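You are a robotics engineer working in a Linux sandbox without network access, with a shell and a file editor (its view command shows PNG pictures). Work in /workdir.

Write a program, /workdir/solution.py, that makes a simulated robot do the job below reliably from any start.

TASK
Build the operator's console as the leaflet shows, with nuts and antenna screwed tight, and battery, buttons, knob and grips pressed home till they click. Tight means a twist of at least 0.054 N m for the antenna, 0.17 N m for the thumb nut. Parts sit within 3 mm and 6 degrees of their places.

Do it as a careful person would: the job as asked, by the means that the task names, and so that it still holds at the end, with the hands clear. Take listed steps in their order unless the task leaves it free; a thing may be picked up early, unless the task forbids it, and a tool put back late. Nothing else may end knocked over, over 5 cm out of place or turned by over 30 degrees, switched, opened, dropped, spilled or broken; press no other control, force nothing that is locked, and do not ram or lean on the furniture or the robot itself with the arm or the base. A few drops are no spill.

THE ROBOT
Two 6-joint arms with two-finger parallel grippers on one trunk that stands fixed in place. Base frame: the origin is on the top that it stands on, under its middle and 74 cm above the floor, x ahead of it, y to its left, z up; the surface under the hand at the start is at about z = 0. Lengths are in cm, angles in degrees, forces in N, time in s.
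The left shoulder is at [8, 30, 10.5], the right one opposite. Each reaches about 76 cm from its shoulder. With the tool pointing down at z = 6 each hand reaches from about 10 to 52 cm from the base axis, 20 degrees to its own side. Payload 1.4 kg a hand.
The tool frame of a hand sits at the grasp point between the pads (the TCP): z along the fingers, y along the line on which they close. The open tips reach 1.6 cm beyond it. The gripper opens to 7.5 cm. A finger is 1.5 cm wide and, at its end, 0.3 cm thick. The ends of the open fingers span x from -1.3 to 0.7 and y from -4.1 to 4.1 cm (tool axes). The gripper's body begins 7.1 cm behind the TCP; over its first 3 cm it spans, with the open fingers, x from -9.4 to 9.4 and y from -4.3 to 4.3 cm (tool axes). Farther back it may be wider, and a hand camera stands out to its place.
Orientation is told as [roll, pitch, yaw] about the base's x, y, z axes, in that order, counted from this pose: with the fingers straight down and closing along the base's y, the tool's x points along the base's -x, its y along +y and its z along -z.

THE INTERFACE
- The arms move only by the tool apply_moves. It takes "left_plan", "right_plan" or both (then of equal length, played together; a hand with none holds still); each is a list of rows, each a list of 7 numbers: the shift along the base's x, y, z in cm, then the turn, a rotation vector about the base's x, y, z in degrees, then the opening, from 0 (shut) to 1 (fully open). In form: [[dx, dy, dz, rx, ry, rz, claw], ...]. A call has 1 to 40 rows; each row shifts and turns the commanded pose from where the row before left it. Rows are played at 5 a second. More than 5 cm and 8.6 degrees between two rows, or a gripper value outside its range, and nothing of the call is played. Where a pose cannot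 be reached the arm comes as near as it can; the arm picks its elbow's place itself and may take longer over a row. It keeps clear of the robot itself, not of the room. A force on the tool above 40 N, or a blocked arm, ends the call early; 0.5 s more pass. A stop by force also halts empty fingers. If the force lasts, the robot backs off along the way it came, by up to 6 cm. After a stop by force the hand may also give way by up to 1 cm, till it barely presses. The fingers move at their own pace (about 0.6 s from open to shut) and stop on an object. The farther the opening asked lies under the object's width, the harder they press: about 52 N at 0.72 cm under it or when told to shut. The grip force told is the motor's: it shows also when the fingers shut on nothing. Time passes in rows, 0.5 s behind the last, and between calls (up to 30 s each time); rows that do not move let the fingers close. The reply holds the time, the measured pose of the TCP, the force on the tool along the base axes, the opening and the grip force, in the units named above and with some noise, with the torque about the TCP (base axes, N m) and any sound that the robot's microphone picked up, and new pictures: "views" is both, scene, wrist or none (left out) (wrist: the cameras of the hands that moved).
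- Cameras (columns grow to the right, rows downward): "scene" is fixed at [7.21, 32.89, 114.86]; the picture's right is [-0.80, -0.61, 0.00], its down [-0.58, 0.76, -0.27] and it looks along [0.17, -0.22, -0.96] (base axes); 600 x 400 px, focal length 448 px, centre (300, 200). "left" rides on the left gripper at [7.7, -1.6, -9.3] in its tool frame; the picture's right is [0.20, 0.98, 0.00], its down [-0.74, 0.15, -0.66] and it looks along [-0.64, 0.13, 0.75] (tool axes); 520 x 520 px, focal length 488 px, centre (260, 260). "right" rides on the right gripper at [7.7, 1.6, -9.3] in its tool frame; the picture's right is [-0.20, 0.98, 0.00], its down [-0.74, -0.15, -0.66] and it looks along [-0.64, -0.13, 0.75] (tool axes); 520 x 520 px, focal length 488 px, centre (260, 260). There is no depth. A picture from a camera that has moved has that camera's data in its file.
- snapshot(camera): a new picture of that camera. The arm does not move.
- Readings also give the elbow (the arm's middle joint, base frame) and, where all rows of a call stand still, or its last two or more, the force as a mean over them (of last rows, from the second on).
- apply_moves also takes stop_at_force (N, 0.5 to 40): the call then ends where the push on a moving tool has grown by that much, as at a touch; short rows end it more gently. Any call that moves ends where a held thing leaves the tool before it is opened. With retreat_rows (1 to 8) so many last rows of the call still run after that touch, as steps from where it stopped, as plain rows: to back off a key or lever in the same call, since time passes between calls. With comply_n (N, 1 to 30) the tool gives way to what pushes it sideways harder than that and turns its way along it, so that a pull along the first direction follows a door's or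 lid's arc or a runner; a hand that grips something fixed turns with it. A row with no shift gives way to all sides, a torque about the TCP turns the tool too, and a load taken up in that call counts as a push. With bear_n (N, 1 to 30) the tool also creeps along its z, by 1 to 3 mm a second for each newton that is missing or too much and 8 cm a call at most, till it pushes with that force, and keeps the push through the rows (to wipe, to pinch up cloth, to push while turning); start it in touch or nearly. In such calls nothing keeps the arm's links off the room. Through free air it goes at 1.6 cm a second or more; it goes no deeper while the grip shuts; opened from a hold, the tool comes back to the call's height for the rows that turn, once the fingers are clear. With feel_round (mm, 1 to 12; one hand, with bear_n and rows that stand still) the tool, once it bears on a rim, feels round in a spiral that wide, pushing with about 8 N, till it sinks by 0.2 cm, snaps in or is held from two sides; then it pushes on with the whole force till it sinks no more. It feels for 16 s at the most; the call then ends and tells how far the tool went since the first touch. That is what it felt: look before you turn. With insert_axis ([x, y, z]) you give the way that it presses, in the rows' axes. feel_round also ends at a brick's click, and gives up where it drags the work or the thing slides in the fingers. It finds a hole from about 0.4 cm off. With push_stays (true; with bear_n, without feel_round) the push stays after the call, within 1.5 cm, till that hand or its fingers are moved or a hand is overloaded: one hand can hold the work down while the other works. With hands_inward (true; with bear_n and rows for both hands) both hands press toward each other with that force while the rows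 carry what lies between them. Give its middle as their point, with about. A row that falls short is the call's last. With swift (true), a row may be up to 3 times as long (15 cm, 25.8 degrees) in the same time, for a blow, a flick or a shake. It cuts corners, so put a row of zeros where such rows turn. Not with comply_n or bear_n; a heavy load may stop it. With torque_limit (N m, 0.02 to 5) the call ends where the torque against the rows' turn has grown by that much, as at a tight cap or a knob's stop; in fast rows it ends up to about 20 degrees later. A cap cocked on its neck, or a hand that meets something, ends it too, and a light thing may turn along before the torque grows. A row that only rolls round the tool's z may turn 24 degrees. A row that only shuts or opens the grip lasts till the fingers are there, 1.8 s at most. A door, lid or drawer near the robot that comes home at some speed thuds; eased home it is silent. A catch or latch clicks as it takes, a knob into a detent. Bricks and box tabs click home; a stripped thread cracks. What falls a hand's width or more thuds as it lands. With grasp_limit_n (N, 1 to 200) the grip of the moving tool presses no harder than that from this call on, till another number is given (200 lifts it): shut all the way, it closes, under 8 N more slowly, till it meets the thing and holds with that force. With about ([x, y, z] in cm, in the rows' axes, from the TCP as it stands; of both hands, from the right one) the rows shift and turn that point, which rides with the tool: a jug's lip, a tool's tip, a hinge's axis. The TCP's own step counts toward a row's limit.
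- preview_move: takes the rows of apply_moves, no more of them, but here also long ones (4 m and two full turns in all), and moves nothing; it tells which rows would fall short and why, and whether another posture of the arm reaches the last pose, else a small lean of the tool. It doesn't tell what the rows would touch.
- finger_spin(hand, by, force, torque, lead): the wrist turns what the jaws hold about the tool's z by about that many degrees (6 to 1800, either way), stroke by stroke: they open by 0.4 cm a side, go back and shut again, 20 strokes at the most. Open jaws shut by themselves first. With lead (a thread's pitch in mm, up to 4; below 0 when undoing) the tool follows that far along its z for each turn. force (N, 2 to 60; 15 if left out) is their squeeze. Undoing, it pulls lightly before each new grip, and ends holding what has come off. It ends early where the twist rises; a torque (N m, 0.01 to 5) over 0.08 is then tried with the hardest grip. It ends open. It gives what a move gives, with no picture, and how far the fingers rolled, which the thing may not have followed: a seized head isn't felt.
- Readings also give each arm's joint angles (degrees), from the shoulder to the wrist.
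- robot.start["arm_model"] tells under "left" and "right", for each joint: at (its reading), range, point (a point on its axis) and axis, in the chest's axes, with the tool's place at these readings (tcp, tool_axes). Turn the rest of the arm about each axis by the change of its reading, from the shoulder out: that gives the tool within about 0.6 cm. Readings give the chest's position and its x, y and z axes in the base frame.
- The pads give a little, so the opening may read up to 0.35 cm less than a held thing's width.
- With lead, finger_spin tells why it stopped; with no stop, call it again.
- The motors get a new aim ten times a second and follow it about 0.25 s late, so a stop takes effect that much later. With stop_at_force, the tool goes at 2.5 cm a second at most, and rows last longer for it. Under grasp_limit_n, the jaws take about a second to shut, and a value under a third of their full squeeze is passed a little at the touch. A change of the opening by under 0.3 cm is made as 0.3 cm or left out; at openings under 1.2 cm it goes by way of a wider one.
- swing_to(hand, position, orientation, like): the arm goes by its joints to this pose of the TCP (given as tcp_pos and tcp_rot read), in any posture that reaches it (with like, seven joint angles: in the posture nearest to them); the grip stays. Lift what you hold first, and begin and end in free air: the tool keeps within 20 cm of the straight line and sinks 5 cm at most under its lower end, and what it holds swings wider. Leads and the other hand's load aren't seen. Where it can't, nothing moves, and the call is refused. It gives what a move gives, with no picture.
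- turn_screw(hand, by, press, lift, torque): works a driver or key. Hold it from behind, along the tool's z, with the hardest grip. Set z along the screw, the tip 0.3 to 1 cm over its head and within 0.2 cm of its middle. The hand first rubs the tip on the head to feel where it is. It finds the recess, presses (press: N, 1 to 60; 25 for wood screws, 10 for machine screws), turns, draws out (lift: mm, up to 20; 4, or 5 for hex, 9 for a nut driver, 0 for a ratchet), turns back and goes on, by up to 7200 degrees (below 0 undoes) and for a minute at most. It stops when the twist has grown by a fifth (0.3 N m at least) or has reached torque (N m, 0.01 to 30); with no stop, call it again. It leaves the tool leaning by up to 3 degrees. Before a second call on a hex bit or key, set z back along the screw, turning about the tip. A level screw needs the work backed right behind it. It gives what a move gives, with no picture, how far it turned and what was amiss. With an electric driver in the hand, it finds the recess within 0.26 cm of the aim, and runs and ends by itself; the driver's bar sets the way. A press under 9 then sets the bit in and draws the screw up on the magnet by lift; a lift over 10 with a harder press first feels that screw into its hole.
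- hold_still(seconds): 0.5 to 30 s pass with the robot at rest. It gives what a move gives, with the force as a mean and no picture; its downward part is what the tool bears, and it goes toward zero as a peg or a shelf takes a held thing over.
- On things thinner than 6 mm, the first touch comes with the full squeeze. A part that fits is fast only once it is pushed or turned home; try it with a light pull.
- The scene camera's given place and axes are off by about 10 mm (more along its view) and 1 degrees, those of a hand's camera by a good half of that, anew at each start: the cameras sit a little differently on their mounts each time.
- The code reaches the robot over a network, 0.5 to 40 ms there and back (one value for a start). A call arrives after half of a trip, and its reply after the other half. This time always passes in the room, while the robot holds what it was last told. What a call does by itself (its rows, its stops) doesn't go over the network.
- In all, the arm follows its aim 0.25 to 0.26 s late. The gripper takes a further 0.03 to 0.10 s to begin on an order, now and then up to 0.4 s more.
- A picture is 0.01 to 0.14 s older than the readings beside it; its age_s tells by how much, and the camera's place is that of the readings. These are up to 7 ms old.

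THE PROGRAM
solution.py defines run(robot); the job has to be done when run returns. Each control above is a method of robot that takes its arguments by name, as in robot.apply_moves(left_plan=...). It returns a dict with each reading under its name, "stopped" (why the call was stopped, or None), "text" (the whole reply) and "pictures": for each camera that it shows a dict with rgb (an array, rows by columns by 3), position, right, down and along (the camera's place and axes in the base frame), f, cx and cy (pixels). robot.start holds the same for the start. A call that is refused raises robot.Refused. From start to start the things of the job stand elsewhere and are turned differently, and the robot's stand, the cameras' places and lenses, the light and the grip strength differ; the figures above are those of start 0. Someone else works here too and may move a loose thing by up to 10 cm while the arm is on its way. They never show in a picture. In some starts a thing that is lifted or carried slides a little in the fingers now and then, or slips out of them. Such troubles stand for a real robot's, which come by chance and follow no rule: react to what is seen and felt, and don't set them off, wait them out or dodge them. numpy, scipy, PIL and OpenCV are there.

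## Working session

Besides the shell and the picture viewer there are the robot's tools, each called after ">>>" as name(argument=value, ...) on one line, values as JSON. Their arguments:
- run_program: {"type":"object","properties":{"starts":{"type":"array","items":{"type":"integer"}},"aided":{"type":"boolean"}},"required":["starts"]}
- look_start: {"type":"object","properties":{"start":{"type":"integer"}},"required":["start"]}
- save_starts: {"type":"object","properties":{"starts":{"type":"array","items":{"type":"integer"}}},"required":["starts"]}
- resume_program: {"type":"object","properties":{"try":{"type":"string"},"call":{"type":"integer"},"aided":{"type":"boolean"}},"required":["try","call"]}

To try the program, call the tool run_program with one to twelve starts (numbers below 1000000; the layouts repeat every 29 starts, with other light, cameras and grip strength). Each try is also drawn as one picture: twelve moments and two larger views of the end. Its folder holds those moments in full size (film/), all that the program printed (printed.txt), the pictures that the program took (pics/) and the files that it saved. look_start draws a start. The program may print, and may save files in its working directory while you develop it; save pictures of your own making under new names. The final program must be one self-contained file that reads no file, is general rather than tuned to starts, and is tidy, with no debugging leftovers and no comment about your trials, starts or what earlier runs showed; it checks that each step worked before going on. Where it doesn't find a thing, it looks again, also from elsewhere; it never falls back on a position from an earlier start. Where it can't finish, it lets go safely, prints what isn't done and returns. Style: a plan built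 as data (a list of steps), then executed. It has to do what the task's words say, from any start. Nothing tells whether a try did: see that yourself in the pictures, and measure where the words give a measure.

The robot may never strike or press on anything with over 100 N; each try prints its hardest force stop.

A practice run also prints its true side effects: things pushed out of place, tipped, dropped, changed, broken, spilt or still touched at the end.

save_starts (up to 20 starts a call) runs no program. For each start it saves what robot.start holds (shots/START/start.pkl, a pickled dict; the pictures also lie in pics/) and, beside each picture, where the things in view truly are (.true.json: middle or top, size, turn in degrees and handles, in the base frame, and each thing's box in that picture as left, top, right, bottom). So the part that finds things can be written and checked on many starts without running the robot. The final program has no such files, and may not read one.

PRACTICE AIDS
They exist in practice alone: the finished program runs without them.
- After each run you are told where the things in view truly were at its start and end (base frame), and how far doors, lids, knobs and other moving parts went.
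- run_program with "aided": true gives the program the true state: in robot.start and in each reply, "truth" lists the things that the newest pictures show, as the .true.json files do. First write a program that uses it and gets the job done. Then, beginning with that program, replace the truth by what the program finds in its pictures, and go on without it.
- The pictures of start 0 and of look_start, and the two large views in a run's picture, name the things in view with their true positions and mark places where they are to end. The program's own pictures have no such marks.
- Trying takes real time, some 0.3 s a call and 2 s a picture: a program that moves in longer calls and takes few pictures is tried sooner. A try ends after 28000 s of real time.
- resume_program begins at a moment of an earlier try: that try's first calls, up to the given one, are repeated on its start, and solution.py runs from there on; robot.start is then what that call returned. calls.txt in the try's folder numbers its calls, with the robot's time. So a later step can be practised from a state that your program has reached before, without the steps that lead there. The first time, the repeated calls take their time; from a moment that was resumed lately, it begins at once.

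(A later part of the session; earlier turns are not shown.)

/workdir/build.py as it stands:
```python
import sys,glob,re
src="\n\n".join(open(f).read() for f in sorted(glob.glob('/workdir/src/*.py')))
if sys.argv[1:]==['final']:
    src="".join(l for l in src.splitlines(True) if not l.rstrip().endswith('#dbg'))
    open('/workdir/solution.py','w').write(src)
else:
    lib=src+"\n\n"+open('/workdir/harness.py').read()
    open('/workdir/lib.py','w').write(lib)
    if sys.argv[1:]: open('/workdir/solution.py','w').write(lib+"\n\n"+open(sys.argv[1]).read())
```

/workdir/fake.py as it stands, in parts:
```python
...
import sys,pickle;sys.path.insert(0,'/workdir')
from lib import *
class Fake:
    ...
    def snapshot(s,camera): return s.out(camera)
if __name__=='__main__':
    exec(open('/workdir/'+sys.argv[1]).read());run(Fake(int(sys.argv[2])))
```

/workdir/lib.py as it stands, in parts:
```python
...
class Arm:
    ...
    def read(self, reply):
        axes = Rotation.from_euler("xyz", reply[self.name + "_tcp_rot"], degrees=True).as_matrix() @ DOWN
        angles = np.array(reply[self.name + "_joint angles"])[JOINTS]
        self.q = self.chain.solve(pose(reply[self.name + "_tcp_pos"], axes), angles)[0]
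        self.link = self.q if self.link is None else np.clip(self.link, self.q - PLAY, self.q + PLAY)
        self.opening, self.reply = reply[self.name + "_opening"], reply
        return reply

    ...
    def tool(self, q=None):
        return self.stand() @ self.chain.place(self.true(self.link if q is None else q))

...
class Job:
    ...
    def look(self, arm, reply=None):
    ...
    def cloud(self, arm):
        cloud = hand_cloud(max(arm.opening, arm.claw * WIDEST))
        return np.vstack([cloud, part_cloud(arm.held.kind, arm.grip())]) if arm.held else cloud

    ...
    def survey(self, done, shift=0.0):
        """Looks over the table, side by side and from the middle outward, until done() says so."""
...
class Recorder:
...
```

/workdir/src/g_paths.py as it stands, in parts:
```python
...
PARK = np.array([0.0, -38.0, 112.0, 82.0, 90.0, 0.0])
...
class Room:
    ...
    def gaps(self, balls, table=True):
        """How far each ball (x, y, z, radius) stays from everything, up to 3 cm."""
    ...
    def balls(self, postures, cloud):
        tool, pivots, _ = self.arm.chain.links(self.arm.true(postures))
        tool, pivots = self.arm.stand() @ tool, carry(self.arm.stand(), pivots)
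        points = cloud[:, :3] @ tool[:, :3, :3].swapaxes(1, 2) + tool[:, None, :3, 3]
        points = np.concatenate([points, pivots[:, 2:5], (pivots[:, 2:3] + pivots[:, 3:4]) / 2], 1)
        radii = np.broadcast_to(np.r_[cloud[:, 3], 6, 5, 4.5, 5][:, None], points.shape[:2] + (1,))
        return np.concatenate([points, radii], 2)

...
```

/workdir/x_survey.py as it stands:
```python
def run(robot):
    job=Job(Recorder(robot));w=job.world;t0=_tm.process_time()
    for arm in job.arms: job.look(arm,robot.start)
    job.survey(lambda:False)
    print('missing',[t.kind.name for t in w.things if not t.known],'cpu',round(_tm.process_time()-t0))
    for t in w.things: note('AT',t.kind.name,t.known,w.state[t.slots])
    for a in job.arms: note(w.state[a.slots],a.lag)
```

```bash
cd /workdir && cat src/c_vision.py src/d_arm.py
```

```text
# ----------------------------------------------------------------------------------------------
# Vision: the edges that a shape should show are matched to those of a picture
# ----------------------------------------------------------------------------------------------

def hue(colours):
    """Two measures of tint and one of brightness."""
    colours = np.asarray(colours, np.float32)
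    logs = np.log(colours + 0.3 * colours.mean(-1, keepdims=True) + 6)
    return np.stack([logs[..., 0] - logs[..., 1], logs[..., 2] - logs[..., 1], logs.mean(-1)], -1)


def likeness(seen, expected):
    seen, expected = hue(seen), hue(expected)
    tint = 0.085 + 0.24 * np.linalg.norm(expected[..., :2], axis=-1)
    gaps = seen - expected
    return np.exp(-0.5 * ((gaps[..., :2] ** 2).sum(-1) / tint ** 2 + (gaps[..., 2] / 0.6) ** 2))


class Picture:
    """A hand camera's picture, balanced on the table's colour. The rows that show the gripper's body are cut off."""

    def __init__(self, data, gain):
        self.smooth = cv2.GaussianBlur(np.asarray(data["rgb"], np.float32)[:-44], (0, 0), 0.7)
        pixels = self.smooth[::4, ::4].reshape(-1, 3)
        tints = hue(pixels * gain)
        for tolerance in (0.125, 0.06):
            table = (np.linalg.norm(tints[:, :2] - hue(TABLE)[:2], axis=1) < tolerance) & (tints[:, 2] > 4.35)
            if table.mean() > 0.06:
                gain = (TABLE / np.median(pixels[table], axis=0)).astype(np.float32)
                tints = hue(pixels * gain)
        self.gain = gain
        self.smooth *= gain
        self.focal = float(data["f"])
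        self.centre = np.array([data["cx"], data["cy"]], float) - 0.5
        self.size = np.array(self.smooth.shape[1::-1])
        self.up = -UP
        self.hand = []

    def project(self, points):
        return self.centre + self.focal * points[..., :2] / np.maximum(points[..., 2:], 0.5)

    def rays(self, pixels):
        pixels = np.asarray(pixels, float)
        return np.concatenate([(pixels - self.centre) / self.focal, np.ones(pixels.shape[:-1] + (1,))], -1)

    def inside(self, pixels, border=4):
        return ((pixels > border) & (pixels < self.size - 1 - border)).all(-1)

    def sample(self, pixels):
        grid = np.ascontiguousarray(pixels, np.float32)
        return cv2.remap(self.smooth, grid, None, cv2.INTER_LINEAR, borderMode=cv2.BORDER_REPLICATE)

    @cached_property
    def bare(self):
        """Where the picture shows the table, lit or in shadow."""
        tints = hue(cv2.GaussianBlur(self.smooth, (0, 0), 1.2)) - hue(TABLE)
        return (np.linalg.norm(tints[..., :2], axis=-1) < 0.095) & (np.abs(tints[..., 2] + 0.2) < 0.8)

    @cached_property
    def slopes(self):
        half = cv2.pyrDown(self.smooth)
        both = np.dstack([cv2.Sobel(half, cv2.CV_32F, *order, scale=1 / 8) for order in ((1, 0), (0, 1))])
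        return np.pad(both / (np.linalg.norm(both, axis=2, keepdims=True) + 4), ((64, 64), (64, 64), (0, 0)))

    def frames(self, shape, frame):
        """The corners of the box in which a shape appears, or None where it is out of view."""
        points = carry(frame, shape.corners)
        flat = self.project(points[points[:, 2] > 2])
        if len(flat) and (flat.max(0) > 0).all() and (flat.min(0) < self.size).all():
            return flat.min(0), flat.max(0)
        return None

    def cover(self, bodies):
        mask = np.zeros(self.size[::-1], np.uint8)
        for shape, frame in bodies:
            for rings, _ in shape.solids:
                flat = np.clip(self.project(carry(frame, rings.reshape(-1, 3))), -5000, 5000)
                cv2.fillConvexPoly(mask, cv2.convexHull(flat.round().astype(np.int32)), 1)
        return mask

    def cast(self, bodies, pixels):
        """Depth, shaded colour and body number of what (shape, pose) pairs would show at the pixels."""
        depth, owner = np.full(len(pixels), np.inf), np.full(len(pixels), -1)
        colour = np.tile(np.array(TABLE, float), (len(pixels), 1))
        rays = self.rays(pixels)
        for number, (shape, frame) in enumerate(bodies):
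            flat = self.project(carry(frame, shape.corners))
            starts = [span[0] for span in shape.spans]
            low, high = np.minimum.reduceat(flat, starts), np.maximum.reduceat(flat, starts)
            near = ((pixels[:, 0] >= low[:, :1]) & (pixels[:, 0] <= high[:, :1])
                    & (pixels[:, 1] >= low[:, 1:]) & (pixels[:, 1] <= high[:, 1:]))
            normals = shape.normals @ frame[:3, :3].T
            offsets = shape.offsets + normals @ frame[:3, 3]
            light = 0.72 + 0.28 * normals @ self.up
            for solid in np.flatnonzero(near.any(1)):
                _, first, last = shape.spans[solid]
                chosen = np.flatnonzero(near[solid])
                slope = rays[chosen] @ normals[first:last].T
                reach = offsets[first:last] / np.where(slope == 0, 1e-12, slope)
                entries = np.where(slope < 0, reach, 0.0)
                face, entry = entries.argmax(1), entries.max(1)
                hit = (entry < np.where(slope >= 0, reach, np.inf).min(1)) & (entry < depth[chosen]) & (entry > 0)
                chosen = chosen[hit]
                depth[chosen], owner[chosen] = entry[hit], number
                colour[chosen] = shape.colours[solid] * light[first + face[hit], None]
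        return depth, colour, owner


class Edges:
    """Points on the visible edges of a shape, each with the change of colour to expect across it."""

    def __init__(self, picture, shape, frame, others=(), most=700):
        facing = shape.normals @ inv(frame)[:3, 3] > shape.offsets
        one, two = facing[shape.edges[:, 2]], facing[shape.edges[:, 3]]
        ends = shape.edges[(one ^ two) | (shape.sharp & one), :2]
        corners = carry(frame, shape.corners)
        ends = ends[(corners[ends, 2] > 2).all(1)]
        flat = picture.project(corners)
        along = flat[ends[:, 1]] - flat[ends[:, 0]]
        lengths = np.linalg.norm(along, axis=1)
        total = np.r_[0, np.cumsum(lengths)]
        marks = np.arange(1.0, total[-1], np.clip(total[-1] / (3 * most), 2.0, 8.0))
        which = np.searchsorted(total, marks) - 1
        share = ((marks - total[which]) / lengths[which])[:, None]
        ends, across = ends[which], unit(along[which]) @ [[0, 1], [-1, 0]]
        points = corners[ends[:, 0]] * (1 - share) + corners[ends[:, 1]] * share
        pixels = picture.project(points)
        keep = np.flatnonzero(picture.inside(pixels))
        probes = pixels[keep] + across[keep] * np.array([0, 0.8, -0.8])[:, None, None]
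        depth, colour, _ = picture.cast([(shape, frame), *others, *picture.hand], probes.reshape(-1, 2))
        depth, colour = depth.reshape(3, -1), colour.reshape(3, -1, 3)
        contrast = colour[1] - colour[2]
        strength = np.linalg.norm(contrast, axis=1)
        good = np.flatnonzero((depth[0] > points[keep, 2] - 0.08) & (strength > 14)
                              & (depth[1:].min(0) > points[keep, 2] - 0.6))
        good = good[::len(good) // most + 1]
        keep = keep[good]
        self.picture, self.ends, self.share, self.across = picture, ends[keep], share[keep], across[keep]
        self.local, self.pixels = carry(inv(frame), points[keep]), pixels[keep]
        self.contrast, self.strength = unit(contrast[good]), strength[good]

    def __len__(self):
        return len(self.pixels)

    def scan(self, reach):
        """Finds the picture's edges of the expected colour change within reach pixels of each point."""
        steps = np.arange(-reach - 1.5, reach + 1.6, 0.5)
        line = self.pixels[:, None] + steps[:, None] * self.across[:, None]
        side = (self.across @ [[0, 1], [-1, 0]])[:, None]
        profile = (self.picture.sample(line + side) + self.picture.sample(line - side)) / 2
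        slope = profile[:, 2:] - profile[:, :-2]
        response = (slope * self.contrast[:, None]).sum(-1)
        response = response * np.abs(response) / (np.linalg.norm(slope, axis=-1) + 1e-6)
        left, middle, right = response[:, :-2], response[:, 1:-1], response[:, 2:]
        peak = (middle > left) & (middle >= right) & (middle > 1.5)
        self.offsets = steps[2:-2] + np.where(peak, (left - right) / (4 * (left + right - 2 * middle) - 1e-9), 0)
        self.merit = peak * middle ** 2 / (middle ** 2 + (2.5 + 0.04 * self.strength[:, None]) ** 2)

    def shift(self, frame):
        """How far each point lies across its edge at this pose, and how that changes with a small step."""
        points = carry(frame, self.local)
        moved_by = ((self.picture.project(points) - self.pixels) * self.across).sum(1)
        pull = np.c_[self.across, -(self.across * points[:, :2]).sum(1) / points[:, 2]]
        pull = (pull * self.picture.focal / points[:, 2:]) @ frame[:3, :3]
        return moved_by, np.c_[pull, np.radians(np.cross(self.local, pull))]

    def match(self, moved_by, spread):
        """The likeliest distance from each point to its edge, and the weight that it deserves."""
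        gaps = self.offsets - moved_by[:, None]
        odds = self.merit * np.exp(-0.5 * np.minimum((gaps / spread) ** 2, 60))
        total = odds.sum(1)
        return (odds * gaps).sum(1) / (total + 1e-9), total / (total + 0.3)


class Sight:
    """How much of a shape should be in view, and whether its colours or those of the table are there."""

    def __init__(self, picture, shape, frame, others=()):
        self.share = self.area = self.likeness = self.bare = 0.0
        box = picture.frames(shape, frame)
        if box is None:
            return
        low, high = np.maximum(box[0], -300), np.minimum(box[1], picture.size + 300)
        grid = low + (high - low) * (np.indices((26, 26)).reshape(2, -1).T + 0.5) / 26
        depth, colour, owner = picture.cast([(shape, frame)], grid)
        shown = np.flatnonzero((owner == 0) & picture.inside(grid, 1))
        shown = shown[picture.cast([*others, *picture.hand], grid[shown])[0] > depth[shown]]
        if len(shown):
            self.share, self.area = len(shown) / (owner == 0).sum(), len(shown) * np.prod(high - low) / len(grid)
            self.likeness = float(likeness(picture.sample(grid[None, shown])[0], colour[shown]).mean())
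            self.bare = float(picture.bare[tuple(grid[shown].astype(int).T[::-1])].mean())


def fit(picture, shape, guess, doubt, others=(), start=None, reach=8):
    """Refines a pose in the camera's frame; doubt is the covariance of the guess, in the shape's axes.

    Returns the pose, the share of the expected edges that were found, and the information gained.
    """
    frame, prior = guess if start is None else start, np.linalg.inv(doubt)
    score, gained = 0.0, np.zeros((6, 6))
    for spreads in (np.geomspace(reach / 1.8, 1.2, 10), [1.3, 1.0, 0.8, 0.8, 0.7, 0.7]):
        edges = Edges(picture, shape, frame, others)
        if len(edges) < 12:
            return frame, 0.0, np.zeros((6, 6))
        edges.scan(np.ceil(2 * spreads[0]))
        for spread in spreads:
            moved_by, slopes = edges.shift(frame)
            gaps, weights = edges.match(moved_by, spread)
            weighted = slopes.T * weights / (spread ** 2 * (1.5 + len(edges) / 100))
            gained = weighted @ slopes
            step = np.linalg.solve(gained + prior, weighted @ gaps - prior @ step_of(inv(guess) @ frame))
            frame = frame @ nudge(step)
        score = float(np.average(weights, weights=np.minimum(edges.strength, 80))) * 1.3
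    return frame, score, gained


def slide(picture, shape, frame, reach, others=()):
    """Shifts a pose across the line of sight, by up to reach pixels, to where its edges match best."""
    edges = Edges(picture, shape, frame, others, most=160)
    if len(edges) < 12:
        return frame, 0.0
    span = int(min(reach / 2 + 1, 63))
    wanted = (edges.across[:, :, None] * edges.contrast[:, None]).reshape(-1, 6).astype(np.float32)
    votes = np.zeros((2 * span + 1, 2 * span + 1), np.float32)
    for (column, row), change in zip(np.round(edges.pixels / 2).astype(int) + 64, wanted):
        votes += np.maximum(picture.slopes[row - span:row + span + 1, column - span:column + span + 1] @ change, 0) ** 2
    row, column = np.unravel_index(votes.argmax(), votes.shape)
    middle = carry(frame, edges.local.mean(0))
    target = picture.rays(picture.project(middle) + 2.0 * np.array([column - span, row - span]))
    swing = np.degrees(np.cross(unit(middle), unit(target)))
    return pose(axes=turn(swing)) @ frame, float(votes.max()) / (len(edges) + 10)
# ----------------------------------------------------------------------------------------------
# Arms: kinematics, and joint commands that allow for friction
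# ----------------------------------------------------------------------------------------------

JOINTS = [0, 1, 3, 4, 5, 6]
STIFFNESS = np.radians([80.0, 80.0, 80.0, 10.0, 10.0, 10.0])
MASSES = np.triu(np.tile([1.4, 1.0, 0.45, 0.4, 0.7], (6, 1)), -1)
SAG = np.array([0.0, 0.04, 0.0, 0.5, 0.7, 0.0])
PLAY = np.array([0.15, 0.03, 0.0, 0.06, 0.1, 0.17])
MOUNTS = {"left": nudge(np.array([7.73, -1.63, -9.33, -34.32, -27.97, 74.70])),
          "right": nudge(np.array([7.73, 1.63, -9.33, -29.48, -36.25, 96.82]))}


class Chain:
    """The joints of one arm. All methods take one posture or an array of them."""

    def __init__(self, model, chest):
        self.rest, self.range = np.array(model["at"])[JOINTS], np.array(model["range"])[JOINTS]
        self.pivots, self.axes = np.array(model["point"])[JOINTS] + chest, unit(np.array(model["axis"])[JOINTS])
        self.tool = pose(np.add(model["tcp"], chest), turn(turn_of(np.array(model["tool_axes"]).T)))
        self.twists = np.zeros((6, 4, 4))
        self.twists[:, :3, :3] = np.cross(np.eye(3), self.axes[:, None])
        self.twists[:, :3, 3] = np.cross(self.pivots, self.axes)

    def links(self, q):
        """The tool's pose, and a point on and the direction of each joint's axis."""
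        angles = np.radians(q - self.rest)[..., None, None]
        frames = np.eye(4) + np.sin(angles) * self.twists + (1 - np.cos(angles)) * (self.twists @ self.twists)
        for joint in range(1, 6):
            frames[..., joint, :, :] = frames[..., joint - 1, :, :] @ frames[..., joint, :, :]
        pivots = (frames[..., :3, :3] @ self.pivots[:, :, None])[..., 0] + frames[..., :3, 3]
        return frames[..., 5, :, :] @ self.tool, pivots, (frames[..., :3, :3] @ self.axes[:, :, None])[..., 0]

    def place(self, q):
        return self.links(q)[0]

    def solve(self, goal, q, rounds=25):
        """The posture nearest to q that puts the tool at the goal, and by how much it misses."""
        q = np.broadcast_to(q, goal.shape[:-2] + (6,)).copy()
        for _ in range(rounds):
            tool, pivots, axes = self.links(q)
            rest = goal[..., :3, :3] @ tool[..., :3, :3].swapaxes(-1, -2)
            twist = (rest - rest.swapaxes(-1, -2))[..., [2, 0, 1], [1, 2, 0]]
            twist = unit(twist) * np.arctan2(np.linalg.norm(twist, axis=-1), np.einsum("...ii", rest) - 1)[..., None]
            error = np.concatenate([goal[..., :3, 3] - tool[..., :3, 3], 20 * twist], -1)
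            if np.abs(error).max() < 1e-4:
                break
            slopes = np.concatenate([np.cross(axes, tool[..., None, :3, 3] - pivots), 20 * axes], -1)
            step = np.linalg.solve(slopes @ slopes.swapaxes(-1, -2) + 0.3 * np.eye(6), slopes @ error[..., None])
            step = np.degrees(step[..., 0])
            q += step * np.minimum(1, 25 / (np.abs(step).max(-1, keepdims=True) + 1e-9))
        return q, np.abs(error).max(-1)

    def margin(self, q):
        return np.minimum(q - self.range[:, 0], self.range[:, 1] - q).min(-1)

    def torques(self, q, point, force):
        """What a force (N) at a point means for each joint (N m)."""
        _, pivots, axes = self.links(q)
        return (axes * np.cross(point - pivots, force)).sum(-1) / 100

    def weight(self, q):
        """The torques with which the arm's own weight loads its joints."""
        tool, pivots, axes = self.links(q)
        hand = tool[..., None, :3, :] @ [1.0, 0.0, -10.0, 1.0]
        centres = np.concatenate([(pivots[..., 1:3, :] + pivots[..., 2:4, :]) / 2, pivots[..., 4:, :], hand], -2)
        moments = MASSES @ centres - MASSES.sum(1)[:, None] * pivots
        return (axes * np.cross(moments, -0.0981 * UP)).sum(-1)

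    def drag(self, q):
        """How far each joint trails its command."""
        return np.array([0.42, 0.35, 0.4, 0.75, 0.8, 0.9]) + [0, 0.11, 0.12, 0, 0, 0] * np.abs(self.weight(q))
```

```bash
cd /workdir && cat src/e_world.py
```

```text
# ----------------------------------------------------------------------------------------------
# The world: one Kalman filter holds the errors of both arms and the places of all things
# ----------------------------------------------------------------------------------------------

OFFSETS, SLACK, MOUNT, STAND = (np.arange(6) + 6 * part for part in range(4))
ARM_DOUBT = np.r_[[2, 2, 2, 2.5, 2.5, 3], [0.08, 0.04, 0.05, 0.08, 0.08, 0.1],
                  [0.45, 0.45, 0.6, 0.5, 0.5, 0.5], [0.25, 0.25, 0.5, 0.5, 0.8, 0.1]]
FLAT = [0, 1, 5]


class Thing:
    """Its place is x, y and yaw on the table or, once fitted, in the case; rest is its pose on that place."""

    def __init__(self, kind, slots):
        self.kind, self.slots = kind, slots
        self.rest, self.parent, self.known = np.eye(4), None, False


class World:
    def __init__(self):
        kinds = [kind for kind in KINDS.values() for _ in range(kind.count)]
        first = 2 * len(ARM_DOUBT)
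        self.things = [Thing(kind, first + 3 * number + np.arange(3)) for number, kind in enumerate(kinds)]
        self.case = self.things[0]
        self.cov = np.diag(np.r_[ARM_DOUBT, ARM_DOUBT, np.ones(3 * len(kinds))] ** 2)
        self.state = np.zeros(len(self.cov))

    def forget(self, slots, values, spreads):
        self.cov[slots, :] = self.cov[:, slots] = 0
        self.state[slots], self.cov[slots, slots] = values, np.square(spreads)

    def loosen(self, slots, spreads):
        self.cov[slots, slots] += np.square(spreads)

    def put(self, thing, place, spreads=(3, 3, 20), rest=None, parent=None):
        thing.rest, thing.parent, thing.known = np.eye(4) if rest is None else rest, parent, True
        self.forget(thing.slots, place, spreads)

    def ground(self, thing):
        x, y, yaw = self.state[thing.slots]
        return (self.frame(thing.parent) if thing.parent else np.eye(4)) @ pose([x, y, 0], yaw=yaw)

    def frame(self, thing):
        return self.ground(thing) @ thing.rest

    def loose(self, name):
        return [thing for thing in self.things if thing.kind.name == name and thing.known and not thing.parent]

    def slopes(self, arm, frame, thing=None):
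        """How the pose of a frame, as the arm's camera sees it, changes with each entry of the state."""
        slopes = np.zeros((6, len(self.state)))
        _, pivots, axes = arm.chain.links(arm.true(arm.link))
        local = inv(frame) @ arm.stand()
        axes = axes @ local[:3, :3].T
        joints = np.c_[np.radians(np.cross(carry(local, pivots), axes)), axes].T
        slopes[:, arm.slots] = -np.c_[joints, joints, transfer(frame, arm.camera()), transfer(frame, arm.stand())]
        while thing:
            about = self.ground(thing) @ pose(yaw=-self.state[thing.slots[2]])
            slopes[:, thing.slots] = transfer(frame, about)[:, FLAT]
            thing = thing.parent
        return slopes

    def learn(self, slopes, doubt, step, gained):
        """Takes in a fit that began with this doubt and moved its pose by step."""
        link = self.cov @ slopes.T
        self.state += link @ np.linalg.solve(doubt, step)
        self.cov -= link @ np.linalg.solve(np.eye(6) + gained @ doubt, gained) @ link.T
        self.cov = (self.cov + self.cov.T) / 2


def model_doubt(shape, frame):
    """What a fit cannot tell, because a shape is never quite the thing: mostly its distance and its tilt."""
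    ray = carry(inv(frame), [0, 0, 0]) - shape.middle
    doubt = np.diag(np.r_[[0.012] * 3, [0.06 + 1.5 / shape.size] * 3] ** 2)
    doubt[:3, :3] += np.outer(ray, ray) * (0.002 + 0.025 / shape.size) ** 2
    return doubt


class Match:
    """A shape fitted to a picture, from a guess with the given doubt."""

    def __init__(self, picture, shape, guess, doubt, others, start=None):
        self.doubt = doubt + model_doubt(shape, guess)
        depth = max(norm(carry(guess, shape.middle)), 8)
        blur = picture.focal / depth * np.sqrt(np.linalg.eigvalsh(doubt[:3, :3])[-1])
        if start is None and blur > 2.5:
            start = slide(picture, shape, guess, 3 * blur, others)[0]
        self.frame, self.edges, self.gained = fit(picture, shape, guess, self.doubt, others, start)
        self.step = step_of(inv(guess) @ self.frame)
        self.surprise = float(self.step @ np.linalg.solve(self.doubt, self.step))
        self.sight = Sight(picture, shape, self.frame, others)
        self.merit = self.edges * self.sight.likeness * np.exp(-self.surprise / 60)
        self.good = self.edges > 0.5 and self.sight.likeness > 0.4 and self.surprise < 30


class Look:
    """Brings the world up to date with one picture of a hand's camera."""

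    def __init__(self, world, arm, data):
        self.world, self.arm, self.seen = world, arm, {}
        self.picture = picture = Picture(data, arm.gain)
        arm.gain, picture.up = picture.gain, arm.camera()[2, :3]
        world.forget(arm.slots[SLACK], 0, ARM_DOUBT[SLACK])
        world.loosen(arm.slots[OFFSETS], [0.02] * 6)
        world.loosen(world.case.slots, [0.02, 0.02, 0.05])
        hand = fingers(arm.opening)
        if not arm.mounted:
            self.find_fingers(hand)
        picture.hand = [(hand, inv(arm.mount()))]

    def body(self, thing):
        return thing.kind.shape, inv(self.arm.camera()) @ self.world.frame(thing)

    def around(self, shape, frame, things):
        """Those of the things that overlap a shape in the picture."""
        box = self.picture.frames(shape, frame)
        bodies = [self.body(thing) for thing in things if thing.known and box]
        boxes = [self.picture.frames(*body) for body in bodies]
        return [body for body, other in zip(bodies, boxes)
                if other and (other[0] < box[1] + 10).all() and (other[1] > box[0] - 10).all()]

    def find_fingers(self, hand):
        """Where the fingers appear tells how the camera sits on the hand."""
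        slopes = np.zeros((6, len(self.world.state)))
        slopes[:, self.arm.slots[MOUNT]] = -transfer(np.eye(4), self.arm.mount())
        match = Match(self.picture, hand, inv(self.arm.mount()), slopes @ self.world.cov @ slopes.T, [])
        note("fingers", self.arm.name, match.edges, match.surprise, match.step)  #dbg
        if match.edges > 0.45 and match.surprise < 30:
            self.world.learn(slopes, match.doubt, match.step, match.gained)
            self.arm.mounted = True

    def track(self, thing, shift=0.0, start=None):
        """Fits a known thing where it should be, or within shift of that; forgets it where it has gone."""
        world = self.world
        shape, frame = self.body(thing)
        others = self.around(shape, frame, [other for other in world.things if other is not thing])
        sight = Sight(self.picture, shape, frame, others)
        if sight.area < 200 or (sight.share < 0.5 and sight.area < 5000) or norm(frame[:3, 3]) > 65:
            return False
        slopes = world.slopes(self.arm, world.frame(thing), thing)
        spreads = np.array([shift, shift, min(10, 60 / shape.size) * shift])
        leeway = slopes[:, thing.slots] * spreads
        match = Match(self.picture, shape, frame, slopes @ world.cov @ slopes.T + leeway @ leeway.T, others, start)
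        note("  track", thing.kind.name, shift, "edges", match.edges, "like", match.sight.likeness, "surprise", match.surprise, "share", sight.share, "bare", sight.bare, match.step[:3], match.good)  #dbg
        if match.good:
            world.loosen(thing.slots, spreads)
            world.learn(slopes, match.doubt, match.step, match.gained)
            self.seen[thing] = match
        elif not shift and not thing.parent:
            return self.track(thing, 0.7)
        elif sight.bare > 0.6 and not thing.parent and thing is not world.case:
            thing.known = False
        return match.good

    def track_all(self):
        for thing in self.world.things:
            if thing.known and self.picture.frames(*self.body(thing)):
                self.track(thing)

    def on_table(self, pixels, height):
        camera = self.arm.camera()
        rays = self.picture.rays(pixels) @ camera[:3, :3].T
        return camera[:3, 3] + rays * (height - camera[2, 3]) / np.minimum(rays[..., 2:], -0.05)

    def place_of(self, frame, rest):
        """The place on the table that a pose in the camera's frame stands for."""
        ground = frame @ inv(rest)
        return [*self.on_table(self.picture.project(ground[:3, 3]), 0)[:2], yaw_of(self.arm.camera() @ ground)]

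    def blobs(self):
        """The patches that are neither table nor anything seen, largest first, each with its free outline."""
        picture = self.picture
        taken = picture.cover([*picture.hand, *(self.body(thing) for thing in self.seen)])
        taken = cv2.dilate(taken, np.ones((9, 9), np.uint8)) > 0
        mask = cv2.morphologyEx((~picture.bare & ~taken).astype(np.uint8), cv2.MORPH_OPEN, np.ones((3, 3), np.uint8))
        free = cv2.erode((~taken).astype(np.uint8), np.ones((5, 5), np.uint8), borderValue=0) > 0
        count, labels, stats, _ = cv2.connectedComponentsWithStats(mask)
        for number in sorted(range(1, count), key=lambda number: -stats[number, 4]):
            if stats[number, 4] > 120:
                blob = (labels == number).astype(np.uint8)
                outline = max(cv2.findContours(blob, cv2.RETR_EXTERNAL, cv2.CHAIN_APPROX_NONE)[0], key=len)[:, 0]
                yield np.argwhere(blob)[:, ::-1], outline, free[outline[:, 1], outline[:, 0]]

    def guesses(self, kind, pixels, outline, free):
        """The poses, in the camera's frame, in which a thing of this kind could have made the patch."""
        shape, whole = kind.shape, free.mean() > 0.9
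        chords = np.roll(self.on_table(outline, 1), -8, 0) - self.on_table(outline, 1)
        square = np.degrees(np.angle(((chords[:, 0] + 1j * chords[:, 1]) ** 4)[free & np.roll(free, -8)].sum())) / 4
        for rest in [np.eye(4)]:
            middle = carry(rest, shape.middle)
            spot = self.on_table(pixels.mean(0), 0.7 * middle[2])
            yaws = square + np.arange(0, kind.period or 1, 90)
            for yaw in np.r_[yaws - 22, yaws, yaws + 22] if kind.period and shape.size < 16 else yaws:
                frame = inv(self.arm.camera()) @ pose([*spot[:2], 0], yaw=yaw) @ pose([*-middle[:2], 0]) @ rest
                area = Sight(self.picture, shape, frame).area
                if (0.35 if whole else 0.2) * area < len(pixels) < 2.2 * area:
                    reach = shape.size * (0.16 if whole else 0.32) * self.picture.focal / norm(frame[:3, 3])
                    yield *slide(self.picture, shape, frame, reach), rest

    def identify(self, kind, blob):
        """The best fits of a kind to a patch, each with its rest."""
        for frame, _, rest in sorted(self.guesses(kind, *blob), key=lambda guess: -guess[1])[:3]:
            x, y, yaw = self.place_of(frame, rest)
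            ground = pose([x, y, 0], yaw=yaw)
            slopes = self.world.slopes(self.arm, ground @ rest)
            leeway = transfer(ground @ rest, ground)[:, FLAT] * [0.5, 0.5, min(12, 80 / kind.shape.size)]
            doubt = slopes @ self.world.cov @ slopes.T + leeway @ leeway.T
            frame = inv(self.arm.camera()) @ ground @ rest
            yield Match(self.picture, kind.shape, frame, doubt, self.around(kind.shape, frame, self.seen), frame), rest

    def discover(self):
        """Finds out what the patches are that nothing accounts for."""
        world = self.world
        for blob in self.blobs():
            pixels = blob[0][::len(blob[0]) // 300 + 1]
            spot = self.on_table(pixels.mean(0), 0)
            claimed = self.picture.cover([self.body(thing) for thing in self.seen])[pixels[:, 1], pixels[:, 0]]
            if claimed.mean() > 0.5 or norm(spot - self.arm.camera()[:3, 3]) > 60:
                continue
            colours, found = self.picture.smooth[pixels[:, 1], pixels[:, 0]], []
            for kind in KINDS.values():
                missing = [thing for thing in world.things if thing.kind is kind and thing not in self.seen
                           and not thing.parent and thing is not self.arm.held]
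                if missing and likeness(colours[:, None], 0.85 * kind.palette).max(1).mean() > 0.35:
                    found += [(match, rest, missing) for match, rest in self.identify(kind, blob)]
            note(" blob", len(blob[0]), spot[:2], [(e[2][0].kind.name, f'{e[0].merit:.2f} {e[0].edges:.2f} {e[0].sight.share:.2f}') for e in sorted(found, key=lambda e: -e[0].merit)[:3]])  #dbg
            match, rest, missing = max(found, key=lambda entry: entry[0].merit, default=(None, None, None))
            if match and match.good and match.edges > 0.62 and match.merit > 0.4 and (
                    match.sight.share > 0.75 or match.sight.area > 15000):
                place = self.place_of(match.frame, rest)
                thing = min(missing, key=lambda one: norm(world.state[one.slots[:2]] - place[:2]) if one.known else 3)
                note(" FOUND", thing.kind.name, np.array(place), thing.known and world.state[thing.slots])  #dbg
                world.put(thing, place, (10, 10, 60), rest)
                self.track(thing, start=match.frame)
```

```bash
cd /workdir && cat src/f_hand.py src/g_paths.py src/h_job.py
```

```text
class Trouble(Exception):
    """Something did not go as planned; the step is taken up again from what is seen."""


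class Arm:
    """One arm. Postures are angles of its links, as they would read without the play of the gears."""

    def __init__(self, robot, world, name):
        self.robot, self.world, self.name = robot, world, name
        self.side = 1 if name == "left" else -1
        self.chain = Chain(robot.start["arm_model"][name], np.array(robot.start["chest position"]))
        self.slots = np.arange(len(ARM_DOUBT)) + (name == "right") * len(ARM_DOUBT)
        self.gain, self.mounted = np.float32([0.87, 0.94, 1.03]), False
        self.held = self.hold = self.link = None
        self.lag, self.claw = np.zeros((2, 6)), 1.0
        self.read(robot.start)
        self.aim, self.synced = self.q.copy(), False

    def read(self, reply):
        axes = Rotation.from_euler("xyz", reply[self.name + "_tcp_rot"], degrees=True).as_matrix() @ DOWN
        angles = np.array(reply[self.name + "_joint angles"])[JOINTS]
        self.q = self.chain.solve(pose(reply[self.name + "_tcp_pos"], axes), angles)[0]
        self.link = self.q if self.link is None else np.clip(self.link, self.q - PLAY, self.q + PLAY)
        self.opening, self.reply = reply[self.name + "_opening"], reply
        return reply

    def error(self, q):
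        state = self.world.state[self.slots]
        return state[OFFSETS] + state[SLACK] + SAG * self.chain.weight(q)

    def true(self, q):
        return q + self.error(q)

    def stand(self):
        return nudge(self.world.state[self.slots[STAND]])

    def mount(self):
        return MOUNTS[self.name] @ nudge(self.world.state[self.slots[MOUNT]])

    def tool(self, q=None):
        return self.stand() @ self.chain.place(self.true(self.link if q is None else q))

    def camera(self):
        return self.tool() @ self.mount()

    def grip(self):
        """The pose of what the hand holds, in the tool's frame."""
        return self.mount() @ self.hold

    def posture(self, goal, near=None):
        """The postures that bring the tool to the goals, and how far they stay from the joints' limits."""
        goal = inv(self.stand()) @ goal
        if near is None:
            away = goal[..., :2, 3] - self.chain.pivots[0, :2]
            near = np.tile([0.0, 15, 85, 65, 90, 0], away.shape[:-1] + (1,))
            near[..., 0] = -np.degrees(np.arctan2(away[..., 1], away[..., 0]))
            near[..., 5] = wrap(np.degrees(np.arctan2(-goal[..., 0, 1], goal[..., 1, 1])) + near[..., 0])
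        q, miss = self.chain.solve(goal, near)
        q = wrap(q - self.error(q))
        return q, np.where(miss < 0.02, self.chain.margin(q), -10)

    def play(self, aims, **options):
        """Commands these joint angles, one for each row or more where they lie too far apart."""
        ends = np.array([self.aim, *aims])
        counts = np.ceil(1.08 * strides(self.chain.place(ends))).clip(1).astype(int)
        aims = np.vstack([ends[:1], *(np.linspace(a, b, count + 1)[1:] for a, b, count in zip(ends, ends[1:], counts))])
        frames = self.chain.place(aims)
        rows = [[*map(float, b[:3, 3] - a[:3, 3]), *map(float, turn_of(b[:3, :3] @ a[:3, :3].T)), float(self.claw)]
                for a, b in zip(frames, frames[1:])]
        for first in range(0, len(rows), 40):
            reply = self.robot.apply_moves(**{self.name + "_plan": rows[first:first + 40]}, **options)
            self.aim = aims[min(first + 40, len(rows))]
            self.read(reply)
            if reply["stopped"]:
                note("STOPPED", reply["stopped"])  #dbg
                self.aim, self.synced = self.q.copy(), False
                break
        return reply

    def lead(self, q, way):
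        """How far the command has to lead a link that is to move this way."""
        return way * (self.chain.drag(q) + PLAY + np.where(way > 0, self.lag[0], self.lag[1]))

    def move(self, path, pace=0.9, free=True, **options):
        """Moves through postures at a share of full speed and eases into the last."""
        path = np.array([self.link, *path])
        fine = np.vstack([path[:1], *(np.linspace(a, b, 9)[1:] for a, b in zip(path, path[1:]))])
        marks = np.r_[0, np.cumsum(strides(self.chain.place(fine)) + 1e-6)] / pace
        count = int(np.ceil(marks[-1] + 1))
        left = np.arange(count)[::-1]
        left = np.where(left < 2, left ** 2 / 3, left - 0.9).clip(0, marks[-1])
        rows = np.array([np.interp(marks[-1] - left, marks, joint) for joint in fine.T]).T
        aims, link, offset, way = [], self.link, self.aim - self.link, np.zeros(6)
        for row in rows:
            moving = np.abs(row - link) > 0.06
            way = np.where(moving, np.sign(row - link), way)
            link = np.where(moving, row, link)
            aims.append(row + np.where(way == 0, 0.7 * offset, self.lead(row, way)))
        before, self.link = self.link, link
        reply = self.play(aims, **options)
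        if free and not reply["stopped"]:
            late = way * (rows[-1] + way * PLAY - self.q) * (np.abs(self.link - before) > 0.6)
            self.lag += 0.2 * np.clip(late, -0.5, 0.5) * [way > 0, way < 0]
        return reply

    def sync(self):
        """Makes the commanded pose known again, after a stop or after the robot has moved by itself."""
        frame = self.chain.place(self.q)
        angles = Rotation.from_matrix(frame[:3, :3] @ DOWN).as_euler("xyz", degrees=True)
        self.aim, self.synced = self.q.copy(), True
        self.read(self.robot.swing_to(hand=self.name, position=frame[:3, 3].tolist(), orientation=angles.tolist(),
                                      like=np.insert(self.q, 2, 0).tolist()))

    def spread(self, opening, **options):
        self.claw = float(np.clip(opening / WIDEST, 0, 1))
        return self.play([self.aim], **options)


def strides(frames):
    """The steps between poses, in units of the longest row."""
    shifts = np.linalg.norm(np.diff(frames[:, :3, 3], axis=0), axis=1)
    turns = np.degrees(np.arccos(np.clip(((frames[1:, :3, :3] * frames[:-1, :3, :3]).sum((1, 2)) - 1) / 2, -1, 1)))
    return np.maximum(shifts / 5, turns / 8.6)
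# ----------------------------------------------------------------------------------------------
# Room to move: the hand as a cloud of balls, everything else as upright boxes with round corners
# ----------------------------------------------------------------------------------------------

PARK = np.array([0.0, -38.0, 112.0, 82.0, 90.0, 0.0])
CRUISE = 8.5


def between(a, b, spacing):
    return np.linspace(a, b, int(np.linalg.norm(np.subtract(b, a), axis=-1).max() / spacing) + 2)


def finger_cloud():
    rings = np.vstack([between(a, b, 0.9)[:-1] for a, b in zip(FINGER, FINGER[1:])])
    return np.vstack([between(ring[a], ring[b], 0.7) for ring in rings for a, b in ((0, 1), (3, 2))])


def body_cloud():
    under = [(x, y, -7.9, 0.8) for x in np.linspace(-8.7, 8.7, 14) for y in np.linspace(-3.7, 3.7, 7)]
    sides = [(x, y, -10.5, 2.3) for x in np.linspace(-7.6, 7.9, 6) for y in (-2.5, 2.5)]
    return np.array(under + sides + [(-4.4, 0, -14, 5.5)])


FINGER_CLOUD, BODY_CLOUD = finger_cloud(), body_cloud()


def hand_cloud(opening):
    one = np.c_[FINGER_CLOUD + [0, opening / 2, 0], np.zeros(len(FINGER_CLOUD))]
    return np.vstack([one, one * [1, -1, 1, 1], BODY_CLOUD])


def part_cloud(kind, frame):
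    """The sides and the underside of a part."""
    points = []
    for rings, _ in kind.bulk:
        rings = rings[:, ::2] if rings.shape[1] > 12 and np.ptp(rings[0], axis=0).max() < 5 else rings
        lines = [*zip(rings[0], rings[-1]), *zip(rings[0], np.roll(rings[0], 1, 0)), *zip(rings[0], rings[0, ::-1])]
        points += [between(a, b, 1.0) for a, b in lines]
    points = np.unique((np.vstack(points) / 0.3).round(), axis=0) * 0.3
    return np.c_[carry(frame, points), np.zeros(len(points))]


def boxes_of(kind, ground, rest):
    """Rows of x, y, yaw, half length, half width, corner radius, bottom and top."""
    rows = []
    for rings, _ in kind.bulk:
        points = carry(rest, rings.reshape(-1, 3))
        low, high = points.min(0), points.max(0)
        half, middle = (high - low)[:2] / 2, (high + low) / 2
        corner = (half.sum() - np.abs(points - middle)[:, :2].sum(1).max()) / (2 - np.sqrt(2))
        rows.append([*carry(ground, middle)[:2], yaw_of(ground), *half, min(corner, *half), -1, high[2]])
    return rows


class Room:
    """What an arm has to keep clear of."""

    def __init__(self, arm, wall, but=None):
        self.arm, world = arm, arm.world
        self.boxes = [[0, 0, 0, 5.5, 5.5, 5.5, -1, 13], [0, 0, 0, 4, 4, 4, -1, 200],
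                      [0, wall + 50, 0, 200, 50, 0, -1, 200], [8, -30 * arm.side, 0, 22, 7, 5, 14, 50]]
        for y in (-30, 30):
            self.boxes += [[6, y, 0, 4, 10.5, 0.5, -1, 2.5], [6.5, y, 0, 5.5, 5.5, 5.5, -1, 16]]
        for thing in world.things:
            if thing.known and thing is not but:
                self.boxes += boxes_of(thing.kind, world.ground(thing), thing.rest)

    def gaps(self, balls, table=True):
        """How far each ball (x, y, z, radius) stays from everything, up to 3 cm."""
        flat = balls.reshape(-1, 4).astype(np.float32)
        x, y, z, radius = np.ascontiguousarray(flat.T)
        gaps = np.minimum(z - radius, 3) if table else np.full(len(z), 3.0)
        low, high = (flat[:, :3] - flat[:, 3:]).min(0) - 3, (flat[:, :3] + flat[:, 3:]).max(0) + 3
        for cx, cy, yaw, length, width, corner, bottom, top in self.boxes:
            cos, sin = np.cos(np.radians(yaw)), np.sin(np.radians(yaw))
            dx, dy = abs(cos) * length + abs(sin) * width, abs(sin) * length + abs(cos) * width
            if cx + dx < low[0] or cx - dx > high[0] or cy + dy < low[1] or cy - dy > high[1] or top < low[2]:
                continue
            near = np.flatnonzero((np.abs(x - cx) - radius < dx + 3) & (np.abs(y - cy) - radius < dy + 3)
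                                  & (z - radius < top + 3))
            u = np.abs((x[near] - cx) * cos + (y[near] - cy) * sin) - length + corner
            v = np.abs((y[near] - cy) * cos - (x[near] - cx) * sin) - width + corner
            side = np.hypot(u.clip(0), v.clip(0)) + np.maximum(u, v).clip(None, 0) - corner
            over = np.maximum(z[near] - top, bottom - z[near])
            gap = np.hypot(side.clip(0), over.clip(0)) + np.maximum(side, over).clip(None, 0)
            gaps[near] = np.minimum(gaps[near], gap - radius[near])
        return gaps.reshape(balls.shape[:-1])

    def balls(self, postures, cloud):
        tool, pivots, _ = self.arm.chain.links(self.arm.true(postures))
        tool, pivots = self.arm.stand() @ tool, carry(self.arm.stand(), pivots)
        points = cloud[:, :3] @ tool[:, :3, :3].swapaxes(1, 2) + tool[:, None, :3, 3]
        points = np.concatenate([points, pivots[:, 2:5], (pivots[:, 2:3] + pivots[:, 3:4]) / 2], 1)
        radii = np.broadcast_to(np.r_[cloud[:, 3], 6, 5, 4.5, 5][:, None], points.shape[:2] + (1,))
        return np.concatenate([points, radii], 2)

    def clearance(self, postures, cloud, table=True):
        return self.gaps(self.balls(postures, cloud), table).min(1) if len(postures) else np.zeros(0)

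    def column(self, q, height):
        """Postures straight above q, a centimetre apart; beyond the wrist's reach the shoulder lifts the hand."""
        arm, count = self.arm, int(np.ceil(max(height, 0.01)))
        goals = np.array([pose(UP * rise) @ arm.tool(q) for rise in np.linspace(0, height, count + 1)])
        postures, margins = arm.posture(goals, q)
        postures[0] = q
        for number in range(1, count + 1):
            if margins[number] < 2 or np.abs(postures[number] - postures[number - 1]).max() > 9:
                last = postures[number - 1]
                lever = norm(arm.tool(last)[:2, 3] - arm.chain.pivots[0, :2]) - 2
                postures[number], margins[number + 1:] = last - np.eye(6)[1] * np.degrees(height / count / lever), 0
        return postures

    def route(self, start, goal, cloud, level=0.0):
        """A way up, across and down again, as low as it can be but not under level; None if there is none."""
        lows = [(ball[:, 2] - ball[:, 3]).min() for ball in self.balls(np.array([start, goal]), cloud)]
        for top in np.arange(max(level, min(lows)), max(22, min(lows) + 1), 1.5):
            up, down = self.column(start, max(top - lows[0], 0)), self.column(goal, max(top - lows[1], 0))
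            count = int(4 * strides(self.arm.chain.place(np.linspace(up[-1], down[-1], 6))).sum()) + 2
            across = np.linspace(up[-1], down[-1], min(count, 60))
            balls = self.balls(across, cloud)
            if (balls[..., 2] - balls[..., 3]).min() > level - 0.5 and self.gaps(balls).min() > 1.2:
                return [*up[1:], *down[::-1]]
        return None

    def viewpoint(self, spot, distance):
        """A posture from which the hand's camera looks down on a spot as steeply as it can."""
        arm = self.arm
        views = [(slant, turn([0, 0, bearing]) @ turn([0, slant, 0]) @ turn([0, 0, roll]) @ DOWN)
                 for slant in (0, 12, 24, 36) for bearing in range(0, 360 if slant else 1, 45)
                 for roll in range(0, 360, 30)]
        cameras = np.array([pose(spot - axes @ [0, -0.08 * distance, distance], axes) for _, axes in views])
        postures, margins = arm.posture(cameras @ inv(arm.mount()))
        costs = np.array([slant for slant, _ in views]) + 0.08 * np.abs(postures - arm.link).max(1)
        usable = np.flatnonzero(margins > 4)
        balls = self.balls(postures[usable], hand_cloud(WIDEST)[::3]) if len(usable) else np.zeros((0, 1, 4))
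        usable = usable[(self.gaps(balls).min(1) > 2.9) & (balls[..., 2].min(1) > CRUISE)] if len(usable) else usable
        return postures[usable[costs[usable].argmin()]] if len(usable) else None
# ----------------------------------------------------------------------------------------------
# The job
# ----------------------------------------------------------------------------------------------

class Job:
    def __init__(self, robot):
        self.robot, self.world = robot, World()
        self.arms = [Arm(robot, self.world, name) for name in ("left", "right")]
        self.wall = None

    def room(self, arm, but=None):
        return Room(arm, self.wall or 45, but)

    def look(self, arm, reply=None):
        reply = reply if reply and arm.name in reply.get("pictures", {}) else self.robot.snapshot(camera=arm.name)
        look = Look(self.world, arm, reply["pictures"][arm.name])
        look.track_all()
        look.discover()
        if self.world.case.known and self.wall is None:
            self.wall = self.world.frame(self.world.case)[1, 3] + 58
        shown(look)  #dbg
        return look

    def cloud(self, arm):
        cloud = hand_cloud(max(arm.opening, arm.claw * WIDEST))
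        return np.vstack([cloud, part_cloud(arm.held.kind, arm.grip())]) if arm.held else cloud

    def travel(self, arm, goal, level=CRUISE, **options):
        for other in self.arms:
            if other is not arm and np.abs(other.link - PARK).max() > 5 and goal is not PARK:
                self.travel(other, PARK)
        room, cloud = self.room(arm), self.cloud(arm)
        path = room.route(arm.link, goal, cloud, level)
        if path is None:
            first, second = room.route(arm.link, PARK, cloud, level), room.route(PARK, goal, cloud, level)
            if first is None or second is None:
                raise Trouble("there is no free way for the arm")
            path = first + second
        if not arm.synced:
            arm.sync()
        reply = arm.move(path, **options)
        if reply["stopped"]:
            raise Trouble(reply["stopped"])
        return reply

    def view(self, spot, distance=34.0):
        """Looks down on a spot of the table with the nearer hand."""
        spot = np.array([*spot[:2], 0.0])
        for arm in sorted(self.arms, key=lambda one: -one.side * spot[1]):
            for reach in (distance, 0.85 * distance):
                posture = self.room(arm).viewpoint(spot, reach)
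                if posture is not None:
                    arm.claw = 1.0
                    return self.look(arm, self.travel(arm, posture, views="wrist"))
        return None

    def survey(self, done, shift=0.0):
        """Looks over the table, side by side and from the middle outward, until done() says so."""
        for side in (1, -1):
            for lane, y in enumerate((8, 26, 44, 60)):
                for x in (47, 30, 13)[::1 if lane % 2 else -1]:
                    middle = self.world.state[self.world.case.slots[1]] if self.world.case.known else 0
                    if done():
                        return
                    if abs(side * y - middle) < 58:
                        self.view([x + shift, side * (y + shift)])
```

```bash
cd /workdir && export OMP_NUM_THREADS=1 && sed -i "s/^from lib import \*/exec(open('\/workdir\/lib.py').read())/" fake.py && sed -i "s/^if __name__=='__main__':/if True:/" fake.py && python build.py x_survey.py && cd scratch && time python ../fake.py x_survey.py 3 && grep LOOK notes.txt | cut -c1-100
```

```text
Traceback (most recent call last):
  File "/workdir/scratch/../fake.py", line 22, in <module>
    exec(open('/workdir/'+sys.argv[1]).read());run(Fake(int(sys.argv[2])))
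                                               ~~~^^^^^^^^^^^^^^^^^^^^^^^^
  File "<string>", line 4, in run
  File "<string>", line 1166, in survey
  File "<string>", line 1154, in view
  File "<string>", line 1131, in travel
  File "<string>", line 1137, in travel
Trouble: there is no free way for the arm

real	0m2.334s
user	0m2.259s
sys	0m0.068s
```

View /workdir/start0/pics/000_scene.png

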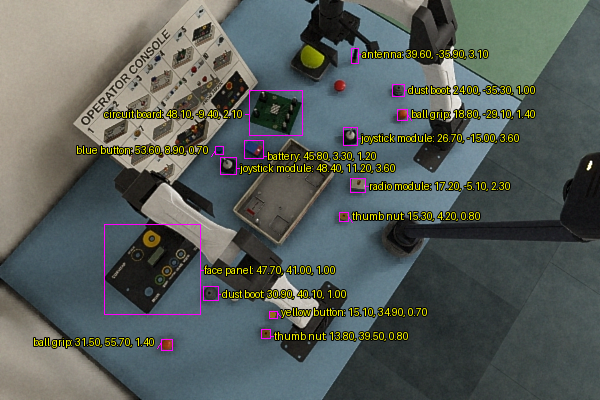

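```bash
cd /workdir/scratch && export OMP_NUM_THREADS=1 && cat > ../t19.py <<'E'
import sys,pickle
exec(open('/workdir/fake.py').read().split('if True:')[0])
job=Job(Recorder(Fake(3)))
for arm in job.arms: job.look(arm,job.robot.start)
print([(t.kind.name,job.world.state[t.slots]) for t in job.world.things if t.known],job.wall)
for arm in job.arms:
    room=job.room(arm);c=job.cloud(arm)
    b=room.balls(np.array([arm.link,PARK]),c);g=room.gaps(b)
    for k in range(2):
        i=g[k].argmin();print(arm.name,arm.link,g[k][i],b[k][i],(b[k][:,2]-b[k][:,3]).min(),arm.tool([arm.link,PARK][k])[:3,3])
E
python ../t19.py; cat notes.txt | cut -c1-200
```

```text
[('face panel', array([56.82, 24.31, 18.62]))] None
left [ 0.66 25.03 76.81 78.85 88.99  0.86] 3.0 [38.75 32.68  9.21  0.  ] 9.190284206280134 [39.45 28.98 10.91]
left [ 0.66 25.03 76.81 78.85 88.99  0.86] 3.0 [19.16 33.44 18.06  0.  ] 18.020262190864067 [19.1  29.72 19.84]
right [ 0.59 25.78 73.96 81.46 89.38  0.89] 3.0 [ 39.15 -25.65  10.38   0.  ] 10.288316488081295 [ 39.8  -29.42  11.92]
right [ 0.59 25.78 73.96 81.46 89.38  0.89] 3.0 [ 19.35 -26.27  18.34   0.  ] 18.307115336367268 [ 19.28 -30.02  20.06]
[0 0s] fingers left 0.50 0.64 [ 0.2  -0.03 -0.11  0.35  0.    0.  ]
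[0 0s]  blob 41672 [55.34 27.05] [('face panel', '0.66 0.91 0.68'), ('face panel', '0.20 0.32 0.67'), ('dish', '0.06 0.16 0.69')]
[0 0s]  FOUND face panel [57.86 24.67 18.59] False
[0 0s]   track face panel 0.00 edges 0.91 like 0.79 surprise 0.22 share 0.67 bare 0.01 [-0.5   0.24  0.44] True
[0 0s] LOOK left [39.45 28.98 10.91] seen ['face panel']
[0 0s] fingers right 0.40 11.12 [ 0.56  1.17  0.74 -0.51  0.4   0.16]
[0 0s]  blob 76491 [ 53.43 -33.68] [('leaflet', '0.14 0.36 0.07'), ('face panel', '0.03 0.15 0.72'), ('face panel', '0.02 0.13 0.74')]
[0 0s]  blob 6011 [ 47.96 -19.39] [('antenna', '0.14 0.23 1.00'), ('dust boot', '0.10 0.13 0.97'), ('joystick module', '0.02 0.13 0.63')]
[0 0s]  blob 2338 [ 38.49 -21.52] [('white button', '0.50 0.65 0.35'), ('dial knob', '0.43 0.59 0.30'), ('joystick module', '0.11 0.31 0.27')]
[0 0s] LOOK right [ 39.8  -29.42  11.92] seen []
```

```bash
cd /workdir/scratch && export OMP_NUM_THREADS=1 && cat > ../t19.py <<'E'
import sys,pickle
exec(open('/workdir/fake.py').read().split('if True:')[0])
job=Job(Recorder(Fake(3)))
for arm in job.arms: job.look(arm,job.robot.start)
try: job.survey(lambda:False)
except Trouble as e: print(e)
for arm in job.arms:
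    room=job.room(arm);c=job.cloud(arm)
    b=room.balls(np.array([arm.link,PARK]),c);g=room.gaps(b)
    for k in range(2):
        i=g[k].argmin();print(arm.name,arm.link,g[k][i],b[k][i],(b[k][:,2]-b[k][:,3]).min(),arm.tool([arm.link,PARK][k])[:3,3])
E
python ../t19.py; cat notes.txt | cut -c1-200|tail -n +11
```

```text
there is no free way for the arm
left [  11.18    8.04   98.41   60.99  141.85 -108.42] 3.0 [47.7  38.42 20.1   0.  ] 17.985064155225594 [43.64 38.34 20.83]
left [  11.18    8.04   98.41   60.99  141.85 -108.42] 3.0 [19.16 33.44 18.06  0.  ] 18.020453104891487 [19.1  29.72 19.84]
right [ -0.44 -38.28 112.9   82.63  90.61  -0.91] 3.0 [ 18.82 -26.64  17.85   0.  ] 17.811304104557532 [ 18.8  -30.36  19.63]
right [ -0.44 -38.28 112.9   82.63  90.61  -0.91] 3.0 [ 19.35 -26.27  18.34   0.  ] 18.307115336367268 [ 19.28 -30.02  20.06]
[1 0s] TEXT swing_to ['']
[2 2s] TEXT apply_moves ['']
[3 2s] TEXT swing_to ['']
[4 4s] TEXT apply_moves ['']
[4 4s] LOOK left [16.14  7.26 21.67] seen []
[5 5s] TEXT apply_moves ['']
[5 5s] LOOK left [30.62 10.41 22.34] seen []
[6 6s] TEXT apply_moves ['']
[6 6s]   track face panel 0.00 edges 0.00 like 0.04 surprise 0.00 share 0.54 bare 1.00 [0. 0. 0.] False
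[6 6s]   track face panel 0.70 edges 0.00 like 0.04 surprise 0.00 share 0.54 bare 1.00 [0. 0. 0.] False
[6 6s] LOOK left [43.17 10.73 21.19] seen []
[7 7s] TEXT apply_moves ['']
[7 7s] LOOK left [45.61 23.84 22.91] seen []
[8 8s] TEXT apply_moves ['']
[8 8s] LOOK left [28.25 23.32 21.61] seen []
[9 11s] TEXT apply_moves ['']
[10 14s] TEXT apply_moves ['']
[10 14s] fingers right 0.00 0.00 [ 0.  0.  0. -0.  0.  0.]
[10 14s] LOOK right [15.11 16.6  19.17] seen []
[11 17s] TEXT apply_moves ['']
[12 20s] TEXT apply_moves ['']
[12 20s] LOOK left [26.3  38.33 20.76] seen []
[13 21s] TEXT apply_moves ['']
[13 21s] LOOK left [43.64 38.34 20.83] seen []
```

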